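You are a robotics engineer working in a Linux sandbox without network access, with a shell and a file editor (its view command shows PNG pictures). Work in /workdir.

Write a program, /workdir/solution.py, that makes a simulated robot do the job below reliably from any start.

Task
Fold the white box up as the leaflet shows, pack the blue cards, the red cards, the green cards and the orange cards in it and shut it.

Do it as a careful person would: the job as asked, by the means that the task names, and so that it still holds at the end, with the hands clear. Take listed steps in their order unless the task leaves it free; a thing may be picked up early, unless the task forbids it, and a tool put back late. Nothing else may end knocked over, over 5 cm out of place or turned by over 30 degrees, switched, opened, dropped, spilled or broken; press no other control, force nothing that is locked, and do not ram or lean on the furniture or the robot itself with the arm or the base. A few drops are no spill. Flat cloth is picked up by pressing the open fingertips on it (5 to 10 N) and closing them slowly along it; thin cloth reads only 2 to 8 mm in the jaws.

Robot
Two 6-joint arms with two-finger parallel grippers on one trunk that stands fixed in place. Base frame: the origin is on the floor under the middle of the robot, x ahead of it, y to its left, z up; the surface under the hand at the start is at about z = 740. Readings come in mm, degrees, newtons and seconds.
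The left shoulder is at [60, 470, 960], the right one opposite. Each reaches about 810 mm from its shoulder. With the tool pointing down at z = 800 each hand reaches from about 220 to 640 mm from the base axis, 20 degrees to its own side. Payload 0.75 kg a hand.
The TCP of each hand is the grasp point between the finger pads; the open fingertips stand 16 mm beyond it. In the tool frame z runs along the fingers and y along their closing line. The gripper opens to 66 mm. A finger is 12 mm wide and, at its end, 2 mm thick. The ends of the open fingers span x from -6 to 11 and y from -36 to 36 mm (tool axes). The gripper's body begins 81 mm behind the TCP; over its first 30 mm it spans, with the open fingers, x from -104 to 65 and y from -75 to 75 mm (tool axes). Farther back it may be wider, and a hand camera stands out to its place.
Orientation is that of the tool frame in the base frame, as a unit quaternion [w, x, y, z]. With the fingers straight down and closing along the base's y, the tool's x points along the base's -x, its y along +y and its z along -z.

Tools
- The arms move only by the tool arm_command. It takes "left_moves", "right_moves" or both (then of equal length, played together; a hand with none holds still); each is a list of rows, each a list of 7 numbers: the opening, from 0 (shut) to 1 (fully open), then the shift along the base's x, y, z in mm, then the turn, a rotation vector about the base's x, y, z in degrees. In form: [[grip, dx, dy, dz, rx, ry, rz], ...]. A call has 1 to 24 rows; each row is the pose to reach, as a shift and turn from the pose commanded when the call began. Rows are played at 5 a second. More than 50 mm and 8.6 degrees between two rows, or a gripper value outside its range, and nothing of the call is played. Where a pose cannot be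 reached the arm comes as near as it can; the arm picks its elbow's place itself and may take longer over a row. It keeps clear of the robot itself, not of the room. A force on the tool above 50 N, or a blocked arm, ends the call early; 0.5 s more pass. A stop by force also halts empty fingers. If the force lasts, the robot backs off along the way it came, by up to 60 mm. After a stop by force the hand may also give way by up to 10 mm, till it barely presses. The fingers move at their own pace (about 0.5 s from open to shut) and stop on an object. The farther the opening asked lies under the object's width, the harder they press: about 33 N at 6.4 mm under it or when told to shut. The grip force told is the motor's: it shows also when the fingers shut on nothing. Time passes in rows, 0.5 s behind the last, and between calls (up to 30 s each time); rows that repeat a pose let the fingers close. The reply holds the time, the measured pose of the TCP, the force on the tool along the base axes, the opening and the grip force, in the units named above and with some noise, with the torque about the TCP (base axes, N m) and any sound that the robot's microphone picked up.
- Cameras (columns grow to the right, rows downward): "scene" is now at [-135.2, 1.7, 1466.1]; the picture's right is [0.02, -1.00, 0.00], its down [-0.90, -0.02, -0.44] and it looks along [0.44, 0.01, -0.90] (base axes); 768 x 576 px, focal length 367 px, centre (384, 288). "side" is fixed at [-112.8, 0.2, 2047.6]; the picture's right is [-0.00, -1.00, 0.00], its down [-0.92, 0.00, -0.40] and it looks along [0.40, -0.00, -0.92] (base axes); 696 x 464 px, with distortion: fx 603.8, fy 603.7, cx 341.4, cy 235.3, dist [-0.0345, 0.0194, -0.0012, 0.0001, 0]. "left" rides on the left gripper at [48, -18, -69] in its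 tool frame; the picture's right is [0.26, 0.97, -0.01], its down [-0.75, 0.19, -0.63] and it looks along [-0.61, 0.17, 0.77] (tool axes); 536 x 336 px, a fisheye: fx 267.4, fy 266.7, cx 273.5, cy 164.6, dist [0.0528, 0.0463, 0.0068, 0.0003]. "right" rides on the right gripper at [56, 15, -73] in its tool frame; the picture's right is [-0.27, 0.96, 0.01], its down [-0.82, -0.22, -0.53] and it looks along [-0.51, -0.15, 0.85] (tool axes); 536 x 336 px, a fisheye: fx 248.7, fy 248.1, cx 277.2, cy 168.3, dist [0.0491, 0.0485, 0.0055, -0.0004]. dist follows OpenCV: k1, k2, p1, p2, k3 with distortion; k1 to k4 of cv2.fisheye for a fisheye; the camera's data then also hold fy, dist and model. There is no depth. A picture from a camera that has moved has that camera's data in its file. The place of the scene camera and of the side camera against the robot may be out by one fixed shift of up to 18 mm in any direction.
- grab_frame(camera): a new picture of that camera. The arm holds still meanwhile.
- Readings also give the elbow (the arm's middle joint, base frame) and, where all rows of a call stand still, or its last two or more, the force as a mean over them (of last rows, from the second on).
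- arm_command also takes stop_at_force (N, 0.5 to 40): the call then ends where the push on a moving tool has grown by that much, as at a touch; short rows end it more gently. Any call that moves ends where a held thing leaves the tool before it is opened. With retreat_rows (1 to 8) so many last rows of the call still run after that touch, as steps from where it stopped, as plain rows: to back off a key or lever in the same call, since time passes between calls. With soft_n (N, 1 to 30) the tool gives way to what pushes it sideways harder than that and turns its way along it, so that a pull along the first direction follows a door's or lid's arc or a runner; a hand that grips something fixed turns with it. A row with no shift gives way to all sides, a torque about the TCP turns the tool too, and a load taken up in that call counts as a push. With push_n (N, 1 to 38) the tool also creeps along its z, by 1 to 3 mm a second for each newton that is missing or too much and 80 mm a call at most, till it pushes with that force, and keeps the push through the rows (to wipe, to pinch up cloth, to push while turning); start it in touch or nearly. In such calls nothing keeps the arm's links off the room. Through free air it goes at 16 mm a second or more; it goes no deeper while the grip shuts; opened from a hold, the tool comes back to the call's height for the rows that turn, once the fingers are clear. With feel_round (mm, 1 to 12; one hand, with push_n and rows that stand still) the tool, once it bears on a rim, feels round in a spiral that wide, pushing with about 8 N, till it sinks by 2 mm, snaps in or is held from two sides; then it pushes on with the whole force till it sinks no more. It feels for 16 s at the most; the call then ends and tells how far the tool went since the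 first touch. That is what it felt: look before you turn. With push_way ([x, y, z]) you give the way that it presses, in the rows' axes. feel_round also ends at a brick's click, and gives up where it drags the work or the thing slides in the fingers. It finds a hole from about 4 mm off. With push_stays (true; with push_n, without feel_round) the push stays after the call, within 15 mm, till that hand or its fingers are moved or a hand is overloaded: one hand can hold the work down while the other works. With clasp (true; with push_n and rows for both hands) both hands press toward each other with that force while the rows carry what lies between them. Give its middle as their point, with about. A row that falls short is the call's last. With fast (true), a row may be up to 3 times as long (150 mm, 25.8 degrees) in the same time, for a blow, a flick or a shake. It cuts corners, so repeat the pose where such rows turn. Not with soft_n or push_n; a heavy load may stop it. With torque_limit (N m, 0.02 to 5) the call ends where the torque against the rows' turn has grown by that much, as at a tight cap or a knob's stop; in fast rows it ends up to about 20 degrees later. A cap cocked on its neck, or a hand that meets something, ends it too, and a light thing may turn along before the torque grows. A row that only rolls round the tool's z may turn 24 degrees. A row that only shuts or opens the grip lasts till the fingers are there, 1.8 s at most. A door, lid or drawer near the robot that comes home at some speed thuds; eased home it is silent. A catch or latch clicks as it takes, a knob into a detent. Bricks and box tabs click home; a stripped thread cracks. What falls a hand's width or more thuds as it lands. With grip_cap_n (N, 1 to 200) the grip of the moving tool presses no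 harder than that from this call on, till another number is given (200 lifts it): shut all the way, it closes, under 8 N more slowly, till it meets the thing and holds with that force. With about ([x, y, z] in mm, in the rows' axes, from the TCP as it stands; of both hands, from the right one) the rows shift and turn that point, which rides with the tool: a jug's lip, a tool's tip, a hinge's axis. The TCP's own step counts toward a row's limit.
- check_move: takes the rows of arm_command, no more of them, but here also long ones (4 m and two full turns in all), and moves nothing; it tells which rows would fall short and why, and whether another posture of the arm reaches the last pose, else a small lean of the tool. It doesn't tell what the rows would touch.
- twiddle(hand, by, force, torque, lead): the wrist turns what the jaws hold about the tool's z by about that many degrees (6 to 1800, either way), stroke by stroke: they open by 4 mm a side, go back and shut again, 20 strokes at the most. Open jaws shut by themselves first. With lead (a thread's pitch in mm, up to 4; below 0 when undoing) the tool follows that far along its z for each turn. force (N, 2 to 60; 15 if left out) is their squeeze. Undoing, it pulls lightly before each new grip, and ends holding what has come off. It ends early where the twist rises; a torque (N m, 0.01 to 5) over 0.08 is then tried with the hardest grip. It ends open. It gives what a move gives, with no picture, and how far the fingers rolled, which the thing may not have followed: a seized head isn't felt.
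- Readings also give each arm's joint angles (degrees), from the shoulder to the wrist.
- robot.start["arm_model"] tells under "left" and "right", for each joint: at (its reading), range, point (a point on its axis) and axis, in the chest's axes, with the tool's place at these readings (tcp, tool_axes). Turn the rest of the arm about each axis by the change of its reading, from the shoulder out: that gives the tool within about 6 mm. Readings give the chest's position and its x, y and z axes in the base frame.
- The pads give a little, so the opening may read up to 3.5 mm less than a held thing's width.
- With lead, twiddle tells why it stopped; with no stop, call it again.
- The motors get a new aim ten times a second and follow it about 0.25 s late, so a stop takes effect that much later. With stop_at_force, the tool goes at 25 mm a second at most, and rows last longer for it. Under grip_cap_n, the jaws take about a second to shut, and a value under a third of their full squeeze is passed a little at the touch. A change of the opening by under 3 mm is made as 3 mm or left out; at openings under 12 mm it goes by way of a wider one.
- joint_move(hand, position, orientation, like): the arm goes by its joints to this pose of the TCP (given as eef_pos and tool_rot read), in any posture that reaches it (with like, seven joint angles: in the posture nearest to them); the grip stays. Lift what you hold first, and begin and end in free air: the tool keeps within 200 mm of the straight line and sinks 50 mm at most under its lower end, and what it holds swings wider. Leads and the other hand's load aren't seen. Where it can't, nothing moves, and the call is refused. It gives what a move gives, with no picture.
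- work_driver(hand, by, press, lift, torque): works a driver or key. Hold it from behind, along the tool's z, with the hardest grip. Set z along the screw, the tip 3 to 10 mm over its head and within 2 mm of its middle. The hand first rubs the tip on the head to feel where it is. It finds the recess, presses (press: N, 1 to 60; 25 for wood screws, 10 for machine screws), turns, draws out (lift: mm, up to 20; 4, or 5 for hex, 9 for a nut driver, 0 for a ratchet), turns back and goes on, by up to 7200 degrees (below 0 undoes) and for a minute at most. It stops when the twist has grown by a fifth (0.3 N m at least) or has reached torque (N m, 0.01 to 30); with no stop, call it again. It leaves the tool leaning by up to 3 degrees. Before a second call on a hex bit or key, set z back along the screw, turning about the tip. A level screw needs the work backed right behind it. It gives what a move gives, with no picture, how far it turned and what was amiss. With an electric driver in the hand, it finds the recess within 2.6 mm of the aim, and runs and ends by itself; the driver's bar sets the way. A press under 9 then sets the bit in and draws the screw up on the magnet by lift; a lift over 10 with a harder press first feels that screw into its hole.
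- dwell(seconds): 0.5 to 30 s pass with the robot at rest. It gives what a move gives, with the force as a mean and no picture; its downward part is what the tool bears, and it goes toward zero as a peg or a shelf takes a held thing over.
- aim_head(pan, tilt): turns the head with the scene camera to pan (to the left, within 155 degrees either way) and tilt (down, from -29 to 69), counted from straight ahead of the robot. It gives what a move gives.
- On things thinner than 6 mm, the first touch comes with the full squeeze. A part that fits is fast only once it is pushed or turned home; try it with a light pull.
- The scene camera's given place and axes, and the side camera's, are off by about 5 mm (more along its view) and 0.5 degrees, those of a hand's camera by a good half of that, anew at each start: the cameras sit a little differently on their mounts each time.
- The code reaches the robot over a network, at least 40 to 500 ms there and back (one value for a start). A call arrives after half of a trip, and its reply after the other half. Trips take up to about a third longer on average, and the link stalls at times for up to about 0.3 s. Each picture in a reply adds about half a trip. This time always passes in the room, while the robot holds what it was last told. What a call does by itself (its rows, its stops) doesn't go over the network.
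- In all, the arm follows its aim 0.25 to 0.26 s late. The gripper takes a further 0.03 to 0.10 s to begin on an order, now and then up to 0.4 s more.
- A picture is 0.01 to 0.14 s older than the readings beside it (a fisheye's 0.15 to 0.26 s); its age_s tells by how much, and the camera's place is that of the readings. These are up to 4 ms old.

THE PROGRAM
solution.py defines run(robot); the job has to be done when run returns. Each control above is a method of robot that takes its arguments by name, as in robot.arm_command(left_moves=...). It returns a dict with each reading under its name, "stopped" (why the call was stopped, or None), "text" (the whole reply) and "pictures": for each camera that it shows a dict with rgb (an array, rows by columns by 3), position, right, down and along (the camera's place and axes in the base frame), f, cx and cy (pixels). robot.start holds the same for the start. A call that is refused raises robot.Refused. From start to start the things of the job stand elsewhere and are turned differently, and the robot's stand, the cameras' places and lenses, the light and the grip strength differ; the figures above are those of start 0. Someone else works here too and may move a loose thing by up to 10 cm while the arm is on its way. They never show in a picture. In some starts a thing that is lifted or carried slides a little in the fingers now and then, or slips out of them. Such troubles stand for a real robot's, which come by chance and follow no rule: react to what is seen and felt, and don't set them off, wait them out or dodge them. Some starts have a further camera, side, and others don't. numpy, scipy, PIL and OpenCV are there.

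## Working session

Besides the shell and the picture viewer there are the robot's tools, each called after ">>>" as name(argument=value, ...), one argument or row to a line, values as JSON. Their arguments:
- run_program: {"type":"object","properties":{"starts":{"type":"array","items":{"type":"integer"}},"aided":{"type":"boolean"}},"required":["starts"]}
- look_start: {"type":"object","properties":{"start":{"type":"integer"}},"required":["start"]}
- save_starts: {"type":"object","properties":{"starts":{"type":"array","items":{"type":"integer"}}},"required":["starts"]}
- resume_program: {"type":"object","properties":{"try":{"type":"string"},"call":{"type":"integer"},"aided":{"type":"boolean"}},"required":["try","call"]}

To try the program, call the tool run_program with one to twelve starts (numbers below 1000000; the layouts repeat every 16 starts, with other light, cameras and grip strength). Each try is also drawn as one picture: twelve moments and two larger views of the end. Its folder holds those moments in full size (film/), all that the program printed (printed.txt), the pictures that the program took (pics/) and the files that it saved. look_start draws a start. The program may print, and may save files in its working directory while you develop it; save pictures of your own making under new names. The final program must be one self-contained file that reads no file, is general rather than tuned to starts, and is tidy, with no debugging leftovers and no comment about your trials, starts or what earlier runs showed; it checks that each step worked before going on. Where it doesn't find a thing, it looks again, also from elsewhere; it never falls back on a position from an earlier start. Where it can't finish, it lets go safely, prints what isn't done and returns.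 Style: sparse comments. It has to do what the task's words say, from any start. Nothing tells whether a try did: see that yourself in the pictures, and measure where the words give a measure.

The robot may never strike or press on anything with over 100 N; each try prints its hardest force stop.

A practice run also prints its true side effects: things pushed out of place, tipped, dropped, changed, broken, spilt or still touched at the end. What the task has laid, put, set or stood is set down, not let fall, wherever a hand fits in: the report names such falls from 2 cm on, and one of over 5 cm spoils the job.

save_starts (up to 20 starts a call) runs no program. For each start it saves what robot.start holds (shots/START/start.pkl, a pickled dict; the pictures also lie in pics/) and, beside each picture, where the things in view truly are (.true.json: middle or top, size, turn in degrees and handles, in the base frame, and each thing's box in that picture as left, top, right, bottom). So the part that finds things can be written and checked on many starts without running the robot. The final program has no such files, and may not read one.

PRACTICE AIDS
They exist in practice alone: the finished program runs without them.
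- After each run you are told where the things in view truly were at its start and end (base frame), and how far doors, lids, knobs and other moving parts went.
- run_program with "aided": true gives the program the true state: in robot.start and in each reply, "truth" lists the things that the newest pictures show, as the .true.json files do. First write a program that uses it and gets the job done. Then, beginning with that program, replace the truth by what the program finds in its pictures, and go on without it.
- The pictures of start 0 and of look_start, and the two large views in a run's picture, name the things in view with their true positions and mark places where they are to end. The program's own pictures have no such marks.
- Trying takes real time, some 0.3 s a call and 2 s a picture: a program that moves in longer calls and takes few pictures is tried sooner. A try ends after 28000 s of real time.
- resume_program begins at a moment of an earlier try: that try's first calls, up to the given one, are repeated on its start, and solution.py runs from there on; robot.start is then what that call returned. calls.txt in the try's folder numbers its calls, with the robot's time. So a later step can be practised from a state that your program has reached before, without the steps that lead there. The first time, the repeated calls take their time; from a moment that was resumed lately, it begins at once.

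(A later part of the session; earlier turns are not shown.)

```bash
cd /workdir && cat src/d_job.py
```

```text
# --------------------------------------------------------- the work bench

class Bench:
    """Keeps track of the box and the packs, and moves the hands about them."""

    def __init__(self, robot):
        self.rig = Rig(robot)
        self.box = self.lid_arm = self.front_arm = self.table_edge = None
        self.packs, self.packed, self.tilts = {}, {}, {}

    def move(self, paths, step=25, rest=0, **options):
        self.rig.move(paths, step, rest, **options)

    def aim(self, *args, **options):
        return Aim.at(self.box.pose, *args, **options)

    def spot(self, name, angle, out, along=0, depth=-BOARD / 2, **others):
        """In the box frame: a point of a panel, the panel's outward direction and its normal."""
        pose = Box(np.eye(4), self.box.angles).bent({**others, name: angle}).frames()[name]
        point, outward, axis = crease(name)
        return (apply(pose, point + out * outward + along * abs(axis) + depth * UP),
                pose[:3, :3] @ outward, pose[:3, 2])

    def tip(self, arm, finger=0):
        side = finger * np.sign(np.linalg.det(self.box.pose))
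        return apply(inv(self.box.pose) @ arm.pose, TIP + [0, side * arm.gap / 2, 0])

    def raised(self, aim, height):
        return aim.moved(UP * max(0, self.box.pose[2, 3] + height + TIP[2] - aim.pose[2, 3]))

    def rise(self, arm, height=85):
        return [arm.aim.moved(), self.raised(arm.aim, height)]

    def way(self, arm, aim, height=85):
        return [*self.rise(arm, height), self.raised(aim, height), aim]

    def push(self, arm, force):
        return arm.aim.moved(force=self.box.pose[:3, :3] @ force)

    def work_against(self, holder, arm, aims, step, rest=0):
        """Moves one hand while the holding hand counters its sideways push on the box."""
        def counter(aim):
            force = -1.3 * aim.force * [1, 1, 0]
            twist = np.cross(apply(aim.pose, TIP) - apply(pose, TIP), force)[2]
            return Aim(pose, holder.aim.gap, force + holder.aim.force * UP, twist)

        pose, rows = holder.aim.pose, arm.rows(aims, step)
        self.move({arm: rows, holder: [*map(counter, rows)]}, rest=rest)

    def park(self, *arms):
        for arm in self.rig.arms.values():
            arm.trim = np.zeros(6)
        self.move({arm: [Aim.at(np.eye(4), (250, 400 * arm.side, 960), (0, 0, 0), OPEN)]
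                   for arm in arms or self.rig.arms.values()}, step=30)

    def post(self, arm, out=1):
        """Where a hand waits at its end of the box, looking along it."""
        s = 1 if arm is self.lid_arm else -1
        return self.aim((0, 87 + 213 * s + (60 * s - 20) * out, 160), (0, 0, -90 * s), OPEN)

    def withdraw(self, *arms, height=100):
        for arm in arms:
            if norm(difference(self.post(arm).pose, arm.aim.pose)) > 20:
                self.move({arm: [*self.rise(arm, height), self.post(arm)]}, step=30)

    def let_go(self):
        arms = self.rig.arms.values()
        self.move({arm: [arm.aim.moved(gap=min(OPEN, arm.gap + 20) if arm.gap > 1 else 0)]
                   for arm in arms}, rest=3, grip_cap_n=200)
        if self.box:
            self.move({arm: self.rise(arm, 130) for arm in arms}, step=15)

    def survey(self):
        self.park()
        for pan in (0, 25, -25):
            self.rig.take(self.rig.robot.aim_head(pan=pan, tilt=52))
            self.box = find_blank(self.rig.view('scene'))
            if self.box:
                break
        if pan:
            self.rig.take(self.rig.robot.aim_head(pan=0, tilt=52))
        expect(self.box, 'the flat box is nowhere to be seen')
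        order = HANDS if np.linalg.det(self.box.pose) > 0 else HANDS[::-1]
        self.lid_arm, self.front_arm = (self.rig.arms[hand] for hand in order)
        DBG('survey', self.box.pose[:3, 3], heading(self.box.pose[:, 0]), TRUTH())

    def calibrate(self):
        """Uses the flat blank as a target to bring the arms and the cameras into one frame."""
        self.survey()
        sights = self.sight(self.front_arm, -1, -70) + self.sight(self.lid_arm, 1, 170)
        view = self.rig.view('scene')
        expect(agreement(view, self.box).mean() > 0.2, 'the box was moved')
        told = inv(self.rig.head_error) @ view.pose
        view.pivot, view.doubt = self.box.pose[:3, 3], (20, 0.6)
        Fit([view], self.box, [1e-3] * 6)
        pose = self.adjust(sights)
        self.rig.head_error = pose @ inv(self.box.pose) @ view.pose @ inv(told)
        self.box, view.pose = Box(pose), self.rig.head_error @ told
        self.table_edge = table_front(view, pose[2, 3])
        KEEP('cal', view=view, box=self.box)
        DBG('table', np.array(self.table_edge) * [100, 1], pose[:3, 3], ERR(self))

    def sight(self, arm, s, v):
        """In several postures: the arm's joint readings, and its tool as seen against the blank."""
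        stops = [((-30, v, 110), (-15, 15 * s, 0)),
                 ((60, v, 70), (-15, 30 * s, 45 * s)),
                 ((50, v + 30 * s, 60), (-5, 35 * s, 90 * s)),
                 ((-90, v, 70), (-10, 20 * s, 90 * s)),
                 ((-70, v + 50 * s, 60), (0, 5 * s, 0)),
                 ((-20, v - 30 * s, 90), (-25, 20 * s, -45 * s)),
                 ((-30, v + 30 * s, 80), (-10, 10 * s, -90 * s))]
        x, y, z = apply(self.box.pose, (0, v, 0))
        mirror = self.lid_arm.side
        over = frame((np.clip(x, 380, 430), y - mirror * v, z), np.diag([1, mirror, 1]))
        error, sights = np.eye(4), []
        for k, (point, stance) in enumerate(stops):
            aim = Aim.at(over, point, stance, OPEN)
            if k and arm.strain(aim) > 45:
                continue
            self.move({arm: [aim]}, step=30, rest=2)
            view = self.rig.picture(arm.hand)
            if k == 0:
                arm.mount = frame(finger_shift(view, arm.reading))
            camera = arm.mount @ inv(arm.reading) @ view.pose
            view.pose = error @ arm.pose @ camera
            view.pivot, view.doubt = arm.pose[:3, 3], (12, 3)
            fit = Fit([view], self.box, [1e-3] * 6, reaches=(40, 30, 16, 8, 5, 3))
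            KEEP('sight', view=view, box=self.box, counts=fit.counts, total=fit.total, spread=fit.spread, agree=agreement(view, self.box).mean())
            if fit.counts[0] > 60 and fit.spread[6:9].max() < 1:
                seen = view.pose @ inv(camera)
                error = frame(difference(seen, arm.pose)[:3])
                sights.append((arm, arm.measured, inv(self.box.pose) @ seen))
        self.park(arm)
        DBG('sights', arm.hand, len(sights), arm.mount[:3, 3])
        expect(len(sights) >= 3, f'the {arm.hand} camera did not find the box')
        return sights

    def adjust(self, sights):
        """Finds the joints' offsets that suit the sights; returns the blank's true pose."""
        centre = self.box.pose[:3, 3]
        prior = np.array([20, 20, 20, 0.3, 0.3, 2] + [0.6, 0.8, 0.8, 2, 2, 2, 0.35, 0.35, 0.35] * 2)
        level = np.r_[0, 0, 0, np.degrees(np.cross(self.box.pose[:3, 2], UP)), np.zeros(18)]

        def misfits(x):
            pose, rows = nudge(x[:6], centre) @ self.box.pose, []
            for arm, q, seen in sights:
                own = x[6:].reshape(2, 9)[HANDS.index(arm.hand)]
                tool = arm.forward(q + own[:6]) @ frame(axes=rot(own[6:]))
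                rows.append(difference(pose @ seen, tool) / [1.3, 1.3, 1.3, 0.3, 0.3, 0.3])
            return np.r_[np.ravel(rows), (x - level) / prior]

        x = least_squares(misfits, level, loss='soft_l1', f_scale=2, x_scale=prior).x
        DBG('adjust', x, misfits(x)[:-24].reshape(-1, 6).std(0))
        for arm, own in zip(self.rig.arms.values(), x[6:].reshape(2, 9)):
            arm.q = arm.q - arm.offset + own[:6]
            arm.offset, arm.mount = own[:6], frame(axes=rot(own[6:])) @ arm.mount
            arm.aim = Aim(arm.forward(arm.q), arm.aim.gap)
        return nudge(x[:6], centre) @ self.box.pose

    def locate(self, shapes=()):
        """Finds the box again in the head camera's picture; returns that picture."""
        def fitted(box):
            return Fit([view], box, (10, 10, 0.01, 0.01, 0.01, 3)).box

        view = self.rig.view('scene')
        box = fitted(self.box)
        if agreement(view, box).mean() < 0.3 or norm(difference(box.pose, self.box.pose)) > 10:
            for guess in map(self.box.bent, ({}, *shapes[::1 + len(shapes) // 9])):
                box = max(box, fitted(guess), fitted(search(view, guess, range(-45, 46, 3))),
                          key=lambda b: agreement(view, b).sum())
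        self.box = box
        return view

    def confirm(self):
        """With a hand about to touch the box: is it still where it was?"""
        known = self.box
        view = self.locate()
        change = difference(self.box.pose, known.pose)
        KEEP('confirm', view=view, box=self.box, known=known)
        expect(norm(change[:2]) < 7 and abs(change[5]) < 3, 'the box was moved')
        self.box = known

    def measure(self, views, *choices):
        """Fits the box and its creases; each choice lists the shapes that a part may have."""
        KEEP('look', views=views, box=self.box, choices=choices)
        doubt = (3, 3, 0.01, 0.01, 0.01, 1)
        self.box = Fit(views, self.box, doubt, reaches=(5, 3, 2)).box
        for shapes in choices:
            self.box = max(map(self.box.bent, shapes), key=lambda box: support(views, box))
            hinges = {name: 4 for name in shapes[0] if name != 'top'}
            self.box = Fit(views, self.box, doubt, hinges, (5, 3, 2)).box
        DBG('look', [int(100 * agreement(view, self.box).mean()) for view in views], ERR(self))
        expect(agreement(views[0], self.box).mean() > 0.1, 'the box does not look as it should')

    def look(self, *choices):
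        """Measures the box from above and from both ends, with the hands clear."""
        arms = self.front_arm, self.lid_arm
        self.withdraw(*arms)
        views = [self.locate(*choices[:1])]
        self.move({arm: [self.post(arm, 0)] for arm in arms}, step=30, rest=2)
        views += map(self.rig.view, HANDS)
        self.move({arm: [self.post(arm)] for arm in arms}, step=30)
        self.measure(views, *choices)
        return views

    def hold(self, arm, point, stance, gap=0, force=28, height=BOARD):
        """Pins the box to the table; fingertips set apart also keep it from turning."""
        self.move({arm: self.way(arm, self.aim((*point, 75), stance, gap), 100)}, step=30)
        self.confirm()
        down = self.aim((*point, height), stance, gap)
        self.move({arm: [down.moved(UP * 12), down.moved(UP * 5), down,
                         down.moved(force=-force * UP)]}, step=18)

    def slide_box(self, x, y, spare=0):
        """Brings the box, square to the robot, to a place where both arms can work on it."""
        for slack in (1, 1.3, 1.7, 2.2):
            pose = self.box.pose
            step = np.r_[x, y * self.lid_arm.side, 0, 0, 0, 0] - np.r_[
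                pose[:2, 3], 0, 0, 0, heading(pose[:, 0])]
            if max(-step[0] / 6, step[0] / 9, abs(step[1]) / 12, abs(step[5]) / 4.5) < slack:
                return
            goal = nudge(step, pose[:3, 3]) @ pose
            if norm(step[:2]) > 25 or spare:
                self.clear_way(goal, spare)
            if self.box.angles['front'] > 80:
                self.slide_by_wall(self.front_arm, (-30, -78.2, 22), (-15, 0, 0), goal)
            elif self.box.angles['near side'] > 50:
                self.slide_by_wall(self.lid_arm, (-108.5, 15, 16), (0, 22, 90), goal, splay=10)
            else:
                self.slide_by_ends(goal)
            self.box, spare = Box(goal, self.box.angles), 0
            self.look()
        raise Trouble('the box did not slide')

    def slide_by_ends(self, goal):
        """Takes the flat blank along between two fingertips that press on its ends."""
        def ends(arm, s):
            choices = [[Aim.at(pose, (0, 70.7 + 253.8 * s, 0), (-lean, 12 * s, 0), 64, s)
                        for pose in (self.box.pose, goal)] for lean in (0, 8, 16, 24)]
            return min(choices, key=lambda aims: sum(map(arm.strain, aims)))

        hovers, slides = {}, {}
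        for arm, s in (self.lid_arm, 1), (self.front_arm, -1):
            (a, b), out = ends(arm, s), s * self.box.pose[:3, 1]
            hovers[arm] = self.way(arm, a.moved(8 * out + 60 * UP), 110)
            slides[arm] = [a.moved(7 * out + 8 * UP), a.moved(6 * out, force=-4 * UP),
                           a.moved(force=-4 * UP), a.moved(force=-4 * UP - 4 * out),
                           *(a.moved(force=-down * UP - 8 * out) for down in (4, 3, 2, 1)),
                           *(a.moved(height * UP, force=-8 * out) for height in range(7)),
                           *(a.toward(b, t).moved(7 * UP, force=-8 * out)
                             for t in np.linspace(0, 1, 14)),
                           b.moved(force=-8 * out), b.moved(force=-4 * out), b.moved(8 * out)]
        self.move(hovers, step=30)
        self.confirm()
        self.move(slides, step=15)
        self.move({arm: self.rise(arm, 110) for arm in slides})

    def slide_by_wall(self, arm, point, stance, goal, splay=0):
        def straddle(pose):
            return Aim.at(pose, np.subtract(point, (splay, 0, 0)), stance, 40 + splay)

        self.move({arm: self.way(arm, self.raised(straddle(self.box.pose), 72), 100)}, step=30)
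        self.confirm()
        self.move({arm: [straddle(self.box.pose)]}, step=15)
        self.move({arm: [Aim.at(self.box.pose, point, stance, 0)]}, step=4, rest=2)
        expect(0.7 < arm.gap < 13, 'the wall is not between the fingers')
        self.move({arm: [Aim.at(goal, point, stance, 0)]}, step=12)
        self.move({arm: [straddle(goal)]}, step=4, rest=2)
        self.move({arm: self.rise(arm)})

    # ------------------------------------------------------------- packs

    def find_packs(self):
        wanted = [colour for colour in HUES if colour not in self.packed]
        self.packs = {}
        self.park()
        for pan in (0, 30, -30):
            if pan:
                self.rig.take(self.rig.robot.aim_head(pan=pan, tilt=52))
            view = self.rig.view('scene') if pan else self.locate()
            taken = [apply(self.box.pose, pack.place) for pack in self.packed.values()]
            taken += [pack.place for pack in self.packs.values()]
            self.packs.update(spot_packs(view, self.box, self.table_edge, wanted, taken))
            KEEP('packs', view=view, box=self.box, packs=self.packs, taken=taken, wanted=wanted)
            wanted = [colour for colour in wanted if colour not in self.packs]
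            if not wanted:
                break
        if pan:
            self.rig.take(self.rig.robot.aim_head(pan=0, tilt=52))
        DBG('packs', *[PERR(self, c, p) for c, p in self.packs.items()], *wanted)

    def seen(self, colour):
        expect(colour in self.packs, f'the {colour} cards are nowhere to be seen')
        return self.packs[colour]

    def clear_way(self, goal, spare):
        """Sets aside the packs that lie where the box is to go."""
        known = self.box.pose
        self.find_packs()
        expect(norm(difference(self.box.pose, known)) < 8, 'the box was moved')
        shape = np.vstack(Box(np.eye(4), self.box.angles).corners())
        if self.box.angles['near side'] <= 50:
            shape = np.vstack([shape, (0, -197, 0), (0, 338, 0)])
        ground = np.vstack([apply(pose, shape)
                            for pose in (known, goal, goal @ frame((0, spare, 0)))])
        for colour in sorted(self.packs, key=lambda c: -abs(self.packs[c].place[1])):
            if overlap(self.seen(colour).footprint(20 if spare else 8), ground):
                self.carry_pack(colour, self.free_place(colour, ground), 30)
                self.park()

    def free_place(self, colour, ground):
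        pack = self.packs[colour]
        arm = self.arm_for(pack)
        others = [ground] + [p.footprint() for c, p in self.packs.items() if c != colour]
        places = [(x, y * arm.side, self.box.pose[2, 3])
                  for x in range(290, 581, 10) for y in range(250, 441, 10)
                  if x > np.polyval(self.table_edge, y * arm.side) + 55]
        for place in sorted(places, key=lambda p: norm(p - pack.place)):
            room = Pack(frame(place), pack.scale).footprint(27)
            if not any(overlap(room, other) for other in others):
                return frame(place)
        raise Trouble(f'there is no room to set the {colour} cards aside')

    def arm_for(self, pack):
        return self.rig.arms['left' if pack.place[1] > 0 else 'right']

    @staticmethod
    def on_pack(pose, lean, gap=OPEN, height=0):
        return Aim.at(pose, (-7 * sin(lean), 0, 5 + height), (lean, 0, 0), gap)

    @staticmethod
    def swing(start, end):
        """From one aim to another, turning about the vertical alone so that a pack stays level."""
        step = (end.numbers() - start.numbers()) * [1, 1, 1, 0, 0, 1]
        return [Aim(nudge(step * t, start.pose[:3, 3]) @ start.pose, 0)
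                for t in np.linspace(0, 1, 6)]

    def plan_carry(self, arm, start, end, height):
        """The easiest way to carry a pack by its long sides: (start, end, lean), or None."""
        def ways(pose):
            ahead = heading(pose[:3, 3] - arm.points[1])
            return [p for p in (pose, pose @ frame(axes=rot(UP * 180)))
                    if abs(heading(p[:, 0])) < 160 and abs(heading(p[:, 0]) - ahead) < 165]

        best, plan, leans = np.inf, None, range(-20 if height > 50 else -35, 31, 5)
        for a, b, lean in product(ways(start), ways(end), leans):
            strains = [*map(arm.strain, self.swing(self.on_pack(a, lean), self.on_pack(b, lean)))]
            cost = 2 * abs(lean) + max(strains) + strains[0] + strains[-1]
            if max(strains) < 90 and cost < best:
                best, plan = cost, (a, b, lean)
        return plan

    def inspect(self, arm, colour):
        """Measures a pack with the camera of the hand that hovers over it."""
        view, pack = self.rig.view(arm.hand), self.packs[colour]
        KEEP('inspect', view=view, pack=pack, colour=colour, box=self.box)
        yaws = heading(pack.pose[:, 0]) + np.arange(-90, 90, 5)
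        pack = fit_pack(view, pack.place, yaws, 40, 2, (0.93, 1, 1.07), 0.005)
        score = pack.score
        pack = fit_pack(view, pack.place, heading(pack.pose[:, 0]) + np.arange(-4, 5), 5, 1)
        DBG('inspect', round(score * 100), PERR(self, colour, pack))
        change = difference(pack.pose, self.packs[colour].pose)
        as_known = norm(change[:2]) < 15 and abs(change[5]) < 15
        expect(score > (1.1 if as_known else 1.35), f'the {colour} cards were moved')
        self.packs[colour] = pack
        return as_known

    def bring_near(self, arm, colour):
        """Moves a far pack toward the shoulder, if need be with the fingertips hooked behind it."""
        def blocked(shift):
            swept = np.vstack([pack.footprint(), pack.footprint(20) + shift])
            return sum(overlap(swept, other) for other in others)

        def hook(place):
            lean = np.interp(norm((arm.points[1] - place)[:2]), (540, 690), (0, 36))
            return Aim.at(frame(place), UP * 6,
                          (lean * cos(home), lean * sin(home), 10 * arm.side), 0)

        pack = self.packs[colour]
        home = heading(arm.points[1] - pack.place)
        others = self.box.corners() + [p.footprint() for c, p in self.packs.items() if c != colour]
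        shift = min((rot(UP * (home + turn)) @ [length, 0, 0] for length in (90, 70)
                     for turn in (0, 15, -15, 30, -30, 45, -45)), key=blocked)
        goal, way = frame(shift) @ pack.pose, unit(shift)
        if self.plan_carry(arm, pack.pose, goal, 8):
            return self.carry_pack(colour, goal, 8)
        edge = ((pack.footprint() - pack.place) @ way).min()
        aims = [hook(pack.place + s * way) for s in np.arange(edge - 30, edge + norm(shift), 6)]
        aims = [aim for aim in aims if arm.strain(aim) < 125]
        expect(aims, f'the {colour} cards are out of reach')
        DBG('hook', colour, shift, len(aims))
        self.move({arm: self.way(arm, aims[0].moved(UP * 25), 70)}, step=30)
        self.move({arm: [*aims, aims[-1].moved(UP * 30 - 8 * way)]}, step=8)
        self.move({arm: self.rise(arm)})
        self.find_packs()

    def take_pack(self, arm, colour, goal, height):
        doubted = False
        for _ in range(7):
            plan = self.plan_carry(arm, self.seen(colour).pose, goal, height)
            if not plan:
                self.bring_near(arm, colour)
                continue
            start, end, lean = plan
            DBG('grasp', colour, heading(start[:, 0]), heading(end[:, 0]), lean)
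            back = np.interp(lean, (-35, -10, 30), (100, 15, 55))
            hover = self.on_pack(start @ frame((-back, 0, 0)), max(lean, -10), height=55)
            self.move({arm: self.way(arm, hover, 70)}, step=30, rest=2)
            if self.inspect(arm, colour):
                break
            doubted = not doubted
            if doubted:
                self.move({arm: self.rise(arm, 130)})
                self.find_packs()
        else:
            raise Trouble(f'the {colour} cards are out of reach')
        pack = self.packs[colour]
        turn = wrap(heading(pack.pose[:, 0]) - heading(start[:, 0]), 180)
        pose = frame(pack.place, start[:3, :3] @ rot(UP * turn))
        self.move({arm: [self.on_pack(pose, lean, height=45)]}, step=12)
        for aside in (0, 2.5, -2.5):
            grasp = self.on_pack(pose @ frame((0, aside, 0)), lean)
            self.move({arm: [grasp.moved(UP * 22)]}, step=12)
            self.rig.settle(arm)
            self.move({arm: [grasp]}, step=6)
            SHOW(self, 'down', arm)
            if arm.pose[2, 3] < grasp.pose[2, 3] + 7:
                break
        else:
            raise Trouble(f'a finger landed on the {colour} cards')
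        self.move({arm: [grasp.moved(gap=0)]}, rest=3)
        expect(44 < arm.gap < 64, f'the {colour} cards are not between the fingers')
        return end, lean

    def carry_pack(self, colour, goal, height):
        """Takes a pack and sets it down at a goal, coming to it at that height over the table."""
        def check():
            expect(arm.gap > width - 4, f'the {colour} cards slipped out of the fingers')

        def carry_to(down):
            self.move({arm: [self.raised(arm.aim, height + 5)]}, step=12)
            check()
            self.move({arm: self.swing(arm.aim, self.raised(down, height + 5))}, step=20)
            self.rig.settle(arm)
            check()
            self.move({arm: [down, down.moved(force=-3 * UP)]}, step=8)
            SHOW(self, 'set', arm)
            check()
            expect(arm.pose[2, 3] < down.pose[2, 3] + 16, f'the {colour} cards caught on something')

        arm = self.arm_for(self.seen(colour))
        end, lean = self.take_pack(arm, colour, goal, height)
        width, source = arm.gap, arm.aim
        try:
            carry_to(self.on_pack(end, lean, 0))
        except Trouble:
            check()
            carry_to(source)
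            raise
        self.move({arm: [arm.aim.moved(gap=min(OPEN, width + 8))]}, rest=3)
        self.move({arm: self.rise(arm)}, step=15)
        self.packs[colour] = Pack(end, (width + 1.2) / PACK[1])
```

```bash
cd /workdir && cat src/a_core.py src/c_rig.py; cat dev/e29.py; cat build dry smoke
```

```text
"""Fold the white mailer box, pack the four card packs in it and shut it.

Lengths are in mm, angles in degrees, forces in N.  The box frame has u away
from the robot, v toward the lid and z up from the table; it is mirrored where
the lid lies to the right, so that one set of moves serves both ways round.
"""
import re
from itertools import product

import cv2
import numpy as np
from scipy.optimize import least_squares, linear_sum_assignment
from scipy.spatial.transform import Rotation

HANDS = ('left', 'right')
UP = np.array([0.0, 0.0, 1.0])
TABLE_Z = 740.0
OPEN = 66.0
TIP = np.array([3.2, 0.0, 16.0])
WRIST = np.array([0.0, 0.0, -200.0])
inv = np.linalg.inv
norm = np.linalg.norm


class Trouble(Exception):
    """An attempt that went wrong."""


class Unfinished(Exception):
    """A step that could not be done."""


def expect(condition, complaint):
    if not condition:
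        raise Trouble(complaint)


# ---------------------------------------------------------------- geometry

def sin(a):
    return np.sin(np.radians(a))


def cos(a):
    return np.cos(np.radians(a))


def heading(v):
    return np.degrees(np.arctan2(v[1], v[0]))


def wrap(a, period=360):
    return (a + period / 2) % period - period / 2


def unit(v):
    v = np.asarray(v, float)
    return v / (norm(v, axis=-1, keepdims=True) + 1e-12)


def rot(vector):
    return Rotation.from_rotvec(vector, degrees=True).as_matrix()


def turn_of(matrix):
    return Rotation.from_matrix(matrix).as_rotvec(degrees=True)


def frame(position=(0, 0, 0), axes=np.eye(3)):
    out = np.eye(4)
    out[:3, :3] = axes
    out[:3, 3] = position
    return out


def squared_up(columns):
    u, _, v = np.linalg.svd(np.array(columns, float).T)
    return u @ v


def apply(pose, points):
    return np.asarray(points, float) @ pose[:3, :3].T + pose[:3, 3]


def nudge(twist, pivot):
    axes = rot(twist[3:])
    return frame(twist[:3] + pivot - axes @ pivot, axes)


def difference(a, b):
    return np.r_[a[:3, 3] - b[:3, 3], turn_of(a[:3, :3] @ b[:3, :3].T)]


def attitude(lean_u, lean_v, spin):
    """Tool axes for a hand leaning that way; at spin 0 its camera is on the -u side."""
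    z = -unit([sin(lean_u) / cos(lean_u), sin(lean_v) / cos(lean_v), 1])
    y = unit(np.cross(z, [-cos(spin), -sin(spin), 0]))
    return np.array([np.cross(y, z), y, z]).T


def read_pose(reply, hand):
    w, x, y, z = reply[hand + '_tool_rot']
    return frame(reply[hand + '_eef_pos'], Rotation.from_quat([x, y, z, w]).as_matrix())


class Aim:
    """A tool pose with an opening, and the force and upright torque that the tips exert there."""

    def __init__(self, pose, gap, force=(0, 0, 0), twist=0):
        self.pose, self.gap, self.force, self.twist = pose, gap, np.array(force, float), twist

    @classmethod
    def at(cls, where, point, stance, gap, finger=0, force=(0, 0, 0)):
        """Puts a fingertip (finger: its side on the tool's y) on a point of a frame."""
        axes = attitude(*stance)
        tip = TIP + [0, finger * gap / 2, 0]
        local = frame(point - axes @ tip + UP * 5 * abs(axes[2, 0]), axes)
        mirror = np.diag([1, np.sign(np.linalg.det(where)), 1, 1])
        return cls(where @ local @ mirror, gap, where[:3, :3] @ force)

    def moved(self, shift=(0, 0, 0), gap=None, force=(0, 0, 0)):
        return Aim(frame(shift) @ self.pose, self.gap if gap is None else gap, force)

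    def numbers(self):
        """Place, tilt from straight down and spin about the tool's own axis."""
        z = self.pose[:3, 2]
        tilt = unit(np.cross(z, UP)) * np.degrees(np.arctan2(norm(z[:2]), -z[2]))
        return np.r_[self.pose[:3, 3], tilt[:2], heading(-rot(-tilt) @ self.pose[:3, 0])]

    def toward(self, other, t):
        a, b = (np.r_[aim.numbers(), aim.gap, aim.force, aim.twist] for aim in (self, other))
        n = a + (b - a) * t
        return Aim(frame(n[:3], rot([*n[3:5], 0]) @ attitude(0, 0, n[5])), n[6], n[7:10], n[10])


# -------------------------------------------------------------------- arms

class Arm:
    """Kinematics of one arm, with its sag, friction and softness."""

    JOINTS = [0, 1, 3, 4, 5, 6]
    FRICTION = np.array([0.25, 0.75, 0.43, 0.17, 0.17, 0.33])
    SOFTNESS = np.degrees(1e-3) / np.array([95.0, 265.0, 220.0, 60.0, 75.0, 20.0])

    def __init__(self, start, hand):
        model = start['arm_model'][hand]
        chest = np.array(start['chest position'])
        self.hand = hand
        self.side = 1 if hand == 'left' else -1
        self.home = np.array(model['at'])[self.JOINTS]
        self.points = np.array(model['point'])[self.JOINTS] + chest
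        self.axes = unit(np.array(model['axis'])[self.JOINTS])
        self.limits = np.array(model['range'])[self.JOINTS]
        self.tool = frame(model['tcp'] + chest, squared_up(model['tool_axes']))
        self.offset = np.zeros(6)
        self.mount = np.eye(4)
        self.trim = np.zeros(6)
        self.sense = np.zeros(6)
        self.read(start)
        self.q = self.measured
        self.aim = Aim(self.forward(self.q), self.gap)
        self.command = self.forward(self.q - 0.72 * self.sag(*self.chain(self.q)[:2]))

    def chain(self, q):
        """Tool pose, Jacobian and the joints' places."""
        turns = rot(self.axes * (q - self.home)[:, None])
        axes, points = np.empty((6, 3)), np.empty((6, 3))
        turned, shift = np.eye(3), np.zeros(3)
        for j in range(6):
            axes[j], points[j] = turned @ self.axes[j], turned @ self.points[j] + shift
            turned = turned @ turns[j]
            shift = points[j] - turned @ self.points[j]
        pose = frame(shift, turned) @ self.tool
        return pose, np.vstack([np.cross(axes, pose[:3, 3] - points).T, axes.T]), points

    def forward(self, q):
        return self.chain(q)[0]

    def inverse(self, pose, q):
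        for _ in range(40):
            now, jacobian, _ = self.chain(q)
            error = difference(pose, now)
            if abs(error).max() < 0.01:
                return q
            error[3:] = np.radians(error[3:])
            step = np.degrees(np.linalg.solve(jacobian, error))
            q = q + step * min(1, 20 / abs(step).max())
        return None

    @staticmethod
    def sag(pose, jacobian):
        hand = -np.cross(jacobian[3:].T, pose[:3, 2])[:, 2]
        wrist = (-jacobian[2] - 200 * hand) / 300
        return np.array([0, 0.9 * wrist[1] - 0.3 * wrist[2] + 0.25 * hand[1],
                         0.7 * wrist[2], 0.55 * hand[3], 0.5 * hand[4], 0])

    def read(self, reply):
        self.reading = read_pose(reply, self.hand)
        self.angles = list(reply[self.hand + '_joint angles'])
        rough = np.array(self.angles)[self.JOINTS]
        finer = self.inverse(self.reading, rough)
        self.measured = rough if finer is None else finer
        self.gap = reply[self.hand + '_finger_gap']
        self.force = -np.array(reply[self.hand + '_ft_force'])

    @property
    def pose(self):
        return self.forward(self.measured + self.offset)

    def is_slack(self):
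        """Whether it was told to push hard and does not."""
        return norm(self.aim.force) > 20 and self.force @ unit(self.aim.force) < 8

    def span(self, pose):
        return apply(pose, WRIST) - self.points[1]

    def eased(self, pose):
        """The pose, leaned a little toward the shoulder where the arm would be stretched out."""
        axis = np.cross(pose[:3, :3] @ (TIP - WRIST), unit(self.span(pose)))
        lean = np.clip(np.degrees((norm(self.span(pose)) - 573) / norm(axis)), 0, 8)
        return nudge(np.r_[0, 0, 0, unit(axis) * lean], apply(pose, TIP)) @ pose

    def strain(self, aim):
        """Zero for an easy pose; grows toward the ends of the reach and of the joints."""
        reach = norm(self.span(aim.pose))
        q = self.inverse(aim.pose, self.home) if reach < 590 else None
        if q is None:
            return 1000.0
        room = min(np.delete(q - self.limits[:, 0], 2).min(), (self.limits[:, 1] - q).min())
        return 3 * (max(0, reach - 560) + max(0, 25 - room) + max(0, 30 - q[4]))

    def rows(self, aims, step):
        """The way through these aims, cut into short rows."""
        rows, last = [], self.aim
        for aim in aims:
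            change = aim.numbers() - last.numbers()
            count = 1 + int(max(norm(change[:3]) / step, norm(change[3:]) / 6.5,
                                norm(aim.force - last.force) / 8))
            rows += [last.toward(aim, (k + 1) / count) for k in range(count)]
            last = aim
        return rows

    def order(self, aim):
        """The pose to command next so that the tool truly follows the aim."""
        q = self.inverse(self.eased(aim.pose), self.q)
        expect(q is not None, f'a place is out of reach of the {self.hand} arm')
        self.sense = np.clip(self.sense + (q - self.q) / 0.2, -1, 1)
        self.q, self.aim = q, aim
        pose, jacobian, _ = self.chain(q)
        load = np.r_[aim.force, np.cross(pose[:3, :3] @ TIP, aim.force) + aim.twist * UP]
        return self.forward(q - self.offset - self.sag(pose, jacobian) + self.trim
                            + self.FRICTION * self.sense + self.SOFTNESS * (load @ jacobian))


# --------------------------------------------------------------- the robot

class Rig:
    """Moves both arms and takes pictures, in one calibrated frame."""

    def __init__(self, robot):
        self.robot = robot
        self.arms = {hand: Arm(robot.start, hand) for hand in HANDS}
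        self.head_error = np.eye(4)
        self.clicks = 0

    def take(self, reply):
        self.clicks += reply['text'].count('click')
        for arm in self.arms.values():
            arm.read(reply)
        return reply

    def move(self, paths, step=25.0, rest=0, **options):
        """Plays lists of aims for one arm or both."""
        rows = {arm: arm.rows(aims, step) for arm, aims in paths.items()}
        length = max(map(len, rows.values())) + rest
        rows = {arm: aims + aims[-1:] * (length - len(aims)) for arm, aims in rows.items()}
        done = 0
        while done < length:
            stop = self.play({arm: aims[done:done + 24] for arm, aims in rows.items()}, options)
            if not stop:
                done += 24
                continue
            row = re.search(r'row (\d+)', stop)
            done = min(length, done + (max(1, int(row[1])) if row else 1))
            aims = {arm: rows[arm][done - 1] if arm in rows else arm.aim
                    for arm in self.arms.values()}
            self.regain()
            expect('left the tool' in stop, stop)
            self.move({arm: [aim] for arm, aim in aims.items()}, step)

    def play(self, rows, options):
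        """One call; returns why it ended early, if it did."""
        try:
            poses = {arm: [*map(arm.order, aims)] for arm, aims in rows.items()}
            moves = {arm.hand + '_moves': [
                [float(np.clip(aim.gap / OPEN, 0, 1)), *difference(pose, arm.command).tolist()]
                for aim, pose in zip(aims, poses[arm])] for arm, aims in rows.items()}
            reply = self.take(self.robot.arm_command(**moves, **options))
        except (Trouble, self.robot.Refused) as refusal:
            return f'refused: {refusal}'
        for arm in rows:
            arm.command = poses[arm][-1]
        short = re.search(r'.*out of reach.*', reply['text'])
        slack = all(arm.is_slack() for arm in self.arms.values())
        return reply['stopped'] or short and short[0] or slack and 'the arms gave way'

    def regain(self):
        """After a stop, gives both arms a known command again, where they stand."""
        for arm in self.arms.values():
            arm.q = arm.measured + arm.offset
            arm.command = arm.order(Aim(arm.pose, arm.aim.gap))
            x, y, z, w = Rotation.from_matrix(arm.command[:3, :3]).as_quat().tolist()
            try:
                self.take(self.robot.joint_move(
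                    hand=arm.hand, position=arm.command[:3, 3].tolist(),
                    orientation=[w, x, y, z], like=arm.angles))
            except self.robot.Refused:
                arm.command = arm.reading

    def settle(self, arm, tolerance=1.0):
        """In free air, trims the command till the tool is on its aim."""
        for _ in range(3):
            if norm(difference(arm.pose, arm.aim.pose)[:3]) < tolerance:
                return
            error = arm.q - arm.measured - arm.offset
            arm.trim = np.clip(arm.trim + 0.7 * error, -1.5, 1.5)
            arm.sense = np.clip(arm.sense + error / 0.15, -1, 1)
            self.move({arm: [arm.aim]})

    def picture(self, camera):
        return View(self.robot.grab_frame(camera=camera)['pictures'][camera])

    def view(self, camera):
        view = self.picture(camera)
        if camera in HANDS:
            arm = self.arms[camera]
            view.pose = arm.pose @ arm.mount @ inv(arm.reading) @ view.pose
            view.pivot, view.doubt = arm.pose[:3, 3], (1.5, 0.4)
        else:
            view.pose = self.head_error @ view.pose
        return view
def trial(job, stance, N, down=6, place=-40, gap=58, pitch=0):
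    name='far side'; arm,holder=job.front_arm,job.lid_arm; width=49.2
    job.FLAPS[name]=(*job.FLAPS[name][:4],stance,*job.FLAPS[name][5:])
    edge=lambda h: job.spot(name, np.degrees(np.arcsin(min(1, h / width))), width, place)
    start,out,_=edge(0); low=lambda off,force=(0,0,0): job.on_panel(name, start + off * out, gap + off, force)
    finger = np.sign(attitude(*stance)[:, 1] @ out); th=lambda: _S['truth']['white box right side']['now']
    job.move({arm: job.way(arm, low(7).moved(10 * UP), 25)})
    job.move({arm: [low(7, -4 * UP), *(low(0, -down * UP - n * out) for n in (4, N))],
              holder: [holder.aim] * 5 + [job.push(holder, max(0,N - 6) * out - 30 * UP)]}, step=3)
    first=job.tip(arm,finger); risen=0; log=[]
    for lift in np.arange(-1,13,1.0):
        point, along, across = edge(max(0, risen) + 4)
        job.move({arm: [job.on_panel(name, point, gap, lift * across - N * along)]}, 3)
        tip=job.tip(arm,finger); risen=tip[2]-first[2]
        if (first-tip)@out>14: break
        F=job.box.pose[:3,:3].T@arm.force
        log.append('%d/%d/%d'%(th(),-F[0],F[2]))
        if th()>12.5:
            log.append('OK'); job.move({arm:[low(0,-N*out),low(7)]},3); break
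    DBG('T',stance,N,down,'z%.1f'%first[2],np.int32(Aim(arm.pose,0).numbers()[3:]),*log[-6:])
    job.move({arm:[low(7).moved(25*UP),low(7).moved(25*UP+12*out)],holder:[job.push(holder,-28*UP)]},8)
    job.locate()
def main(job, resumed):
    job.hold(job.lid_arm,(-45,-35),(-15,30,30))
    for a in [((6,-8,90),7),((3.3,-8,90),7),((6,0,90),7),((3.3,-24,90),7),((6,-24,82),7),((6,-14,90),7),((6,-8,90),26),((6,0,90),26),((3.3,-24,90),26),((6,-24,82),26),((6,-14,90),26)]:
        try: trial(job,*a)
        except Trouble as t: DBG('TROUBLE',a,t); job.let_go(); job.locate(); job.hold(job.lid_arm,(-45,-35),(-15,30,30))
    DBG('DONE')
#!/usr/bin/env python3
# ./build            -> final solution.py (debug lines stripped)
# ./build e3 [RUN:ckpt] -> dev build with dev/hook.py and dev/e3.py (main(job, resumed)); prints try/call to resume
import sys,glob,re,zlib,base64,pickle,os
os.chdir('/workdir')
src=''.join(open(f).read() for f in sorted(glob.glob('src/*.py')))
open('dev/lib.py','w').write(src+open('dev/hook.py').read().replace("open('log.txt', 'w')","__import__('sys').stdout"))
if len(sys.argv)==1:
    src=''.join(l for l in src.splitlines(True) if not re.match(r'\s*(DBG|SHOW|CKPT|PIC|KEEP)\(',l))
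else:
    res=None
    if len(sys.argv)>2:
        r,c=sys.argv[2].split(':'); d=sorted(glob.glob(f'runs/{r}' if '_' in r else f'runs/{r}_*'))[-1]; b=open(f'{d}/ck_{c}.pkl','rb').read()
        res=(c,base64.b64encode(zlib.compress(b)).decode()); print('resume',d,'call',pickle.loads(b)[0])
    src+=open('dev/hook.py').read()+'RESUME = %r\n'%(res,)+'UNTIL = %r\nTRIES = %s\n'%(os.environ.get('UNTIL'),os.environ.get('TRIES',3))+open('dev/prim.py').read()+open(f'dev/{sys.argv[1]}.py').read()
compile(src,'solution.py','exec')
open('solution.py','w').write(src)
#!/usr/bin/env python3
# kinematic dry run of the dev build: prints calls with tight reach/limits/clearance
import sys,os,pickle,inspect,numpy as np
os.chdir('/tmp'); G={'__name__':'sol'}; exec(compile(open('/workdir/solution.py').read(),'solution.py','exec'),G); globals().update({k:v for k,v in G.items() if k[:2]!='__'})
from scipy.spatial import cKDTree
def boxpts(x,y,z):
    g=np.array(np.meshgrid(*[np.linspace(a,b,2+int(abs(b-a)/14)) for a,b in (x,y,z)])).reshape(3,-1).T
    return g[((g==g.min(0))|(g==g.max(0))).any(1)]
BODY=np.vstack([boxpts((-30,50),(-68,68),(-111,-81)),boxpts((-35,35),(-36,36),(-235,-111)),boxpts((-104,-30),(-25,25),(-135,-75))])
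def cloud(arm,pose,gap):
    f=[[3.2+sx*(5+.21*d),s*(gap/2+t*(2+.45*d)),16-d] for d in range(0,81,10) for s in(1,-1) for sx in(1,-1) for t in(0,1)]
    c=np.array([52,-17*arm.side,-71])+boxpts((-13,13),(-13,13),(-13,13))
    return apply(pose,np.vstack([f,c,BODY]))
NF=72
class R0: start=pickle.load(open('/workdir/shots/0/start.pkl','rb'))
job=Job(R0); rig=job.rig; M=int(os.environ.get('MIRROR',1)); job.box=Box(frame((430,-60*M,742),np.diag([1,M,1.])))
job.lid_arm,job.front_arm=[rig.arms[h] for h in HANDS[::M]]; job.table_edge=(0,float(os.environ.get('EDGE',250)))
rec={h:[] for h in HANDS}; order=Arm.order
def o2(s,aim):
    p=order(s,aim); rec[s.hand].append((aim,p,s.q)); return p
Arm.order=o2
class Fake:
    t=0;n=0;Refused=KeyError
    def arm_command(s,**kw):
        n=max(map(len,rec.values())); s.t+=n*.2+.8; s.n+=1; w=dict(reach=0,lim=999,trunk=999,hands=999,low=999,j5=999,row=0)
        for h in HANDS:
            if h+'_moves' in kw:
                m=np.diff(np.array([[0]*7]+kw[h+'_moves']),axis=0); w['row']=max(w['row'],norm(m[:,1:4],axis=1).max())
        for k in range(n):
            C=[]
            for h,a in rig.arms.items():
                aim,p,q=rec[h][k] if rec[h] else (a.aim,a.command,a.q); C.append((cloud(a,aim.pose,aim.gap),cloud(a,p,aim.gap)))
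                if not rec[h]: continue
                w['reach']=max(w['reach'],*[norm(apply(x,[0,0,-200])-a.points[1]) for x in(p,aim.pose)])
                w['lim']=min(w['lim'],(q-a.limits[:,0])[[0,1,3,4,5]].min(),(a.limits[:,1]-q).min()); w['j5hi']=max(w.get('j5hi',0),q[4]); w['j5']=min(w['j5'],q[4])
                w['trunk']=min(w['trunk'],*[np.maximum(c[:,0]-187,c[:,2]-860).min() for c in C[-1]]); w['low']=min(w['low'],C[-1][0][NF:,2].min()-job.box.pose[2,3])
            w['hands']=min(w['hands'],*[cKDTree(C[0][j]).query(C[1][j])[0].min() for j in(0,1)])
        bad={k:int(v) for k,v in w.items() if {'reach':v>578,'lim':v<8,'trunk':v<10,'hands':v<18,'low':v<30,'j5':v<15,'j5hi':v>118,'row':v>47}[k]}
        if bad or len(sys.argv)>1: print(s.n,[h[0] for h in HANDS if rec[h]],STEP[0],'>'.join('%s:%d'%(f.function,f.lineno-f.frame.f_code.co_firstlineno) for f in inspect.stack()[4:-5][::-1]),bad)
        for r in rec.values(): r.clear()
        return dict(stopped=None,text='')
    def __getattr__(s,n): return lambda **k:dict(stopped=None,text='')
rig.robot=Fake()
def take(r):
    for a in rig.arms.values(): a.measured=a.q-a.offset; a.gap=a.aim.gap or (54 if any(f.function=='carry_pack' for f in inspect.stack(0)) else 8)
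    return r
rig.take=take; Arm.is_slack=lambda s:False
import collections; G["_S"]["r"]=collections.defaultdict(float)
for k in 'DBG SHOW CKPT PIC KEEP CHEAT'.split(): G[k]=lambda *a,**k:None
G['DRY']=True; G['ERR']=G['PERR']=lambda *a:''; STEP=['']
G['expect']=lambda c,m:(None if c or 'reach' not in m else print('!!',m))
def look(s,*c): A=s.front_arm,s.lid_arm; s.withdraw(*A); s.move({a:[s.post(a,0),s.post(a)] for a in A}); return []
def fp(s):
    s.park()
    if not s.packs: s.packs={c:Pack(frame((x,y,742),rot(UP*a)),1) for c,(x,y,a) in zip(HUES,eval(os.environ.get('PACKS','(296,-354,15),(373,264,-36),(515,-391,20),(445,348,-11)')))}
ins=Job.insist
def insist(s,w,act,chk,*a,**k): STEP[0]=SLUG(w); ins(s,w,act,chk and (lambda *a:(chk(*a),True)[1]),*a,**k)
Job.is_packed=lambda s,c:s.park(); Job.look=look; Job.measure=Rig.view=lambda *a:None; Job.confirm=Job.locate=lambda s:None; Job.find_packs=fp; Job.inspect=lambda *a:True; Job.insist=insist; job.slips=dict.fromkeys(PANELS,int(os.environ.get('SLIPS',0))); job.park(); RESUME=('finding',)
if 'dry_patch' in G: G['dry_patch'](job)
main(job,RESUME[0]); print('dry ok: %d moves, %d s'%(rig.robot.n,rig.robot.t))
#!/usr/bin/env python3
# replays a run's calibration, then runs every step with stale pictures and no checks: catches crashes only
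import sys,os,pickle,numpy as np
os.chdir('/tmp'); G={'__name__':'sol'}; exec(compile(open('/workdir/solution.py').read(),'solution.py','exec'),G)
L=pickle.load(open('/workdir/runs/040_start16/log.pkl','rb'))[0]; P={c:r for _,_,_,r in L for c in r['pictures']}
G['Arm'].is_slack=lambda s:False
class R:
    start=pickle.load(open('/workdir/shots/16/start.pkl','rb')); Refused=KeyError; n=0
    def __getattr__(s,name):
        def f(**kw):
            s.n+=1
            if s.n<=len(L) and L[s.n-1][1]==name and L[s.n-1][2].get('camera')==kw.get('camera'): return L[s.n-1][3]
            return P[kw['camera']] if name=='grab_frame' else L[-2][3]
        return f
def ex(c,m):
    if not c and 'reach of' in m: raise G['Trouble'](m)
G['expect']=ex; _sc=G['shows_colour']; G['shows_colour']=lambda *a:(_sc(*a),1)[1]
def sb(s,x,y,*a): s.box=G['Box'](G['frame']((x,y,741)),s.box.angles)
G['Job'].slide_box=sb; ins=G['Job'].insist
def insist(s,*a,**k):
    try: ins(s,*a,tries=1)
    except G['Unfinished']: pass
G['Job'].insist=insist
G['run'](R())
if '_LOG' in G: print(open('/tmp/log.txt').read()[-int(sys.argv[1] if sys.argv[1:] else 500):])
```

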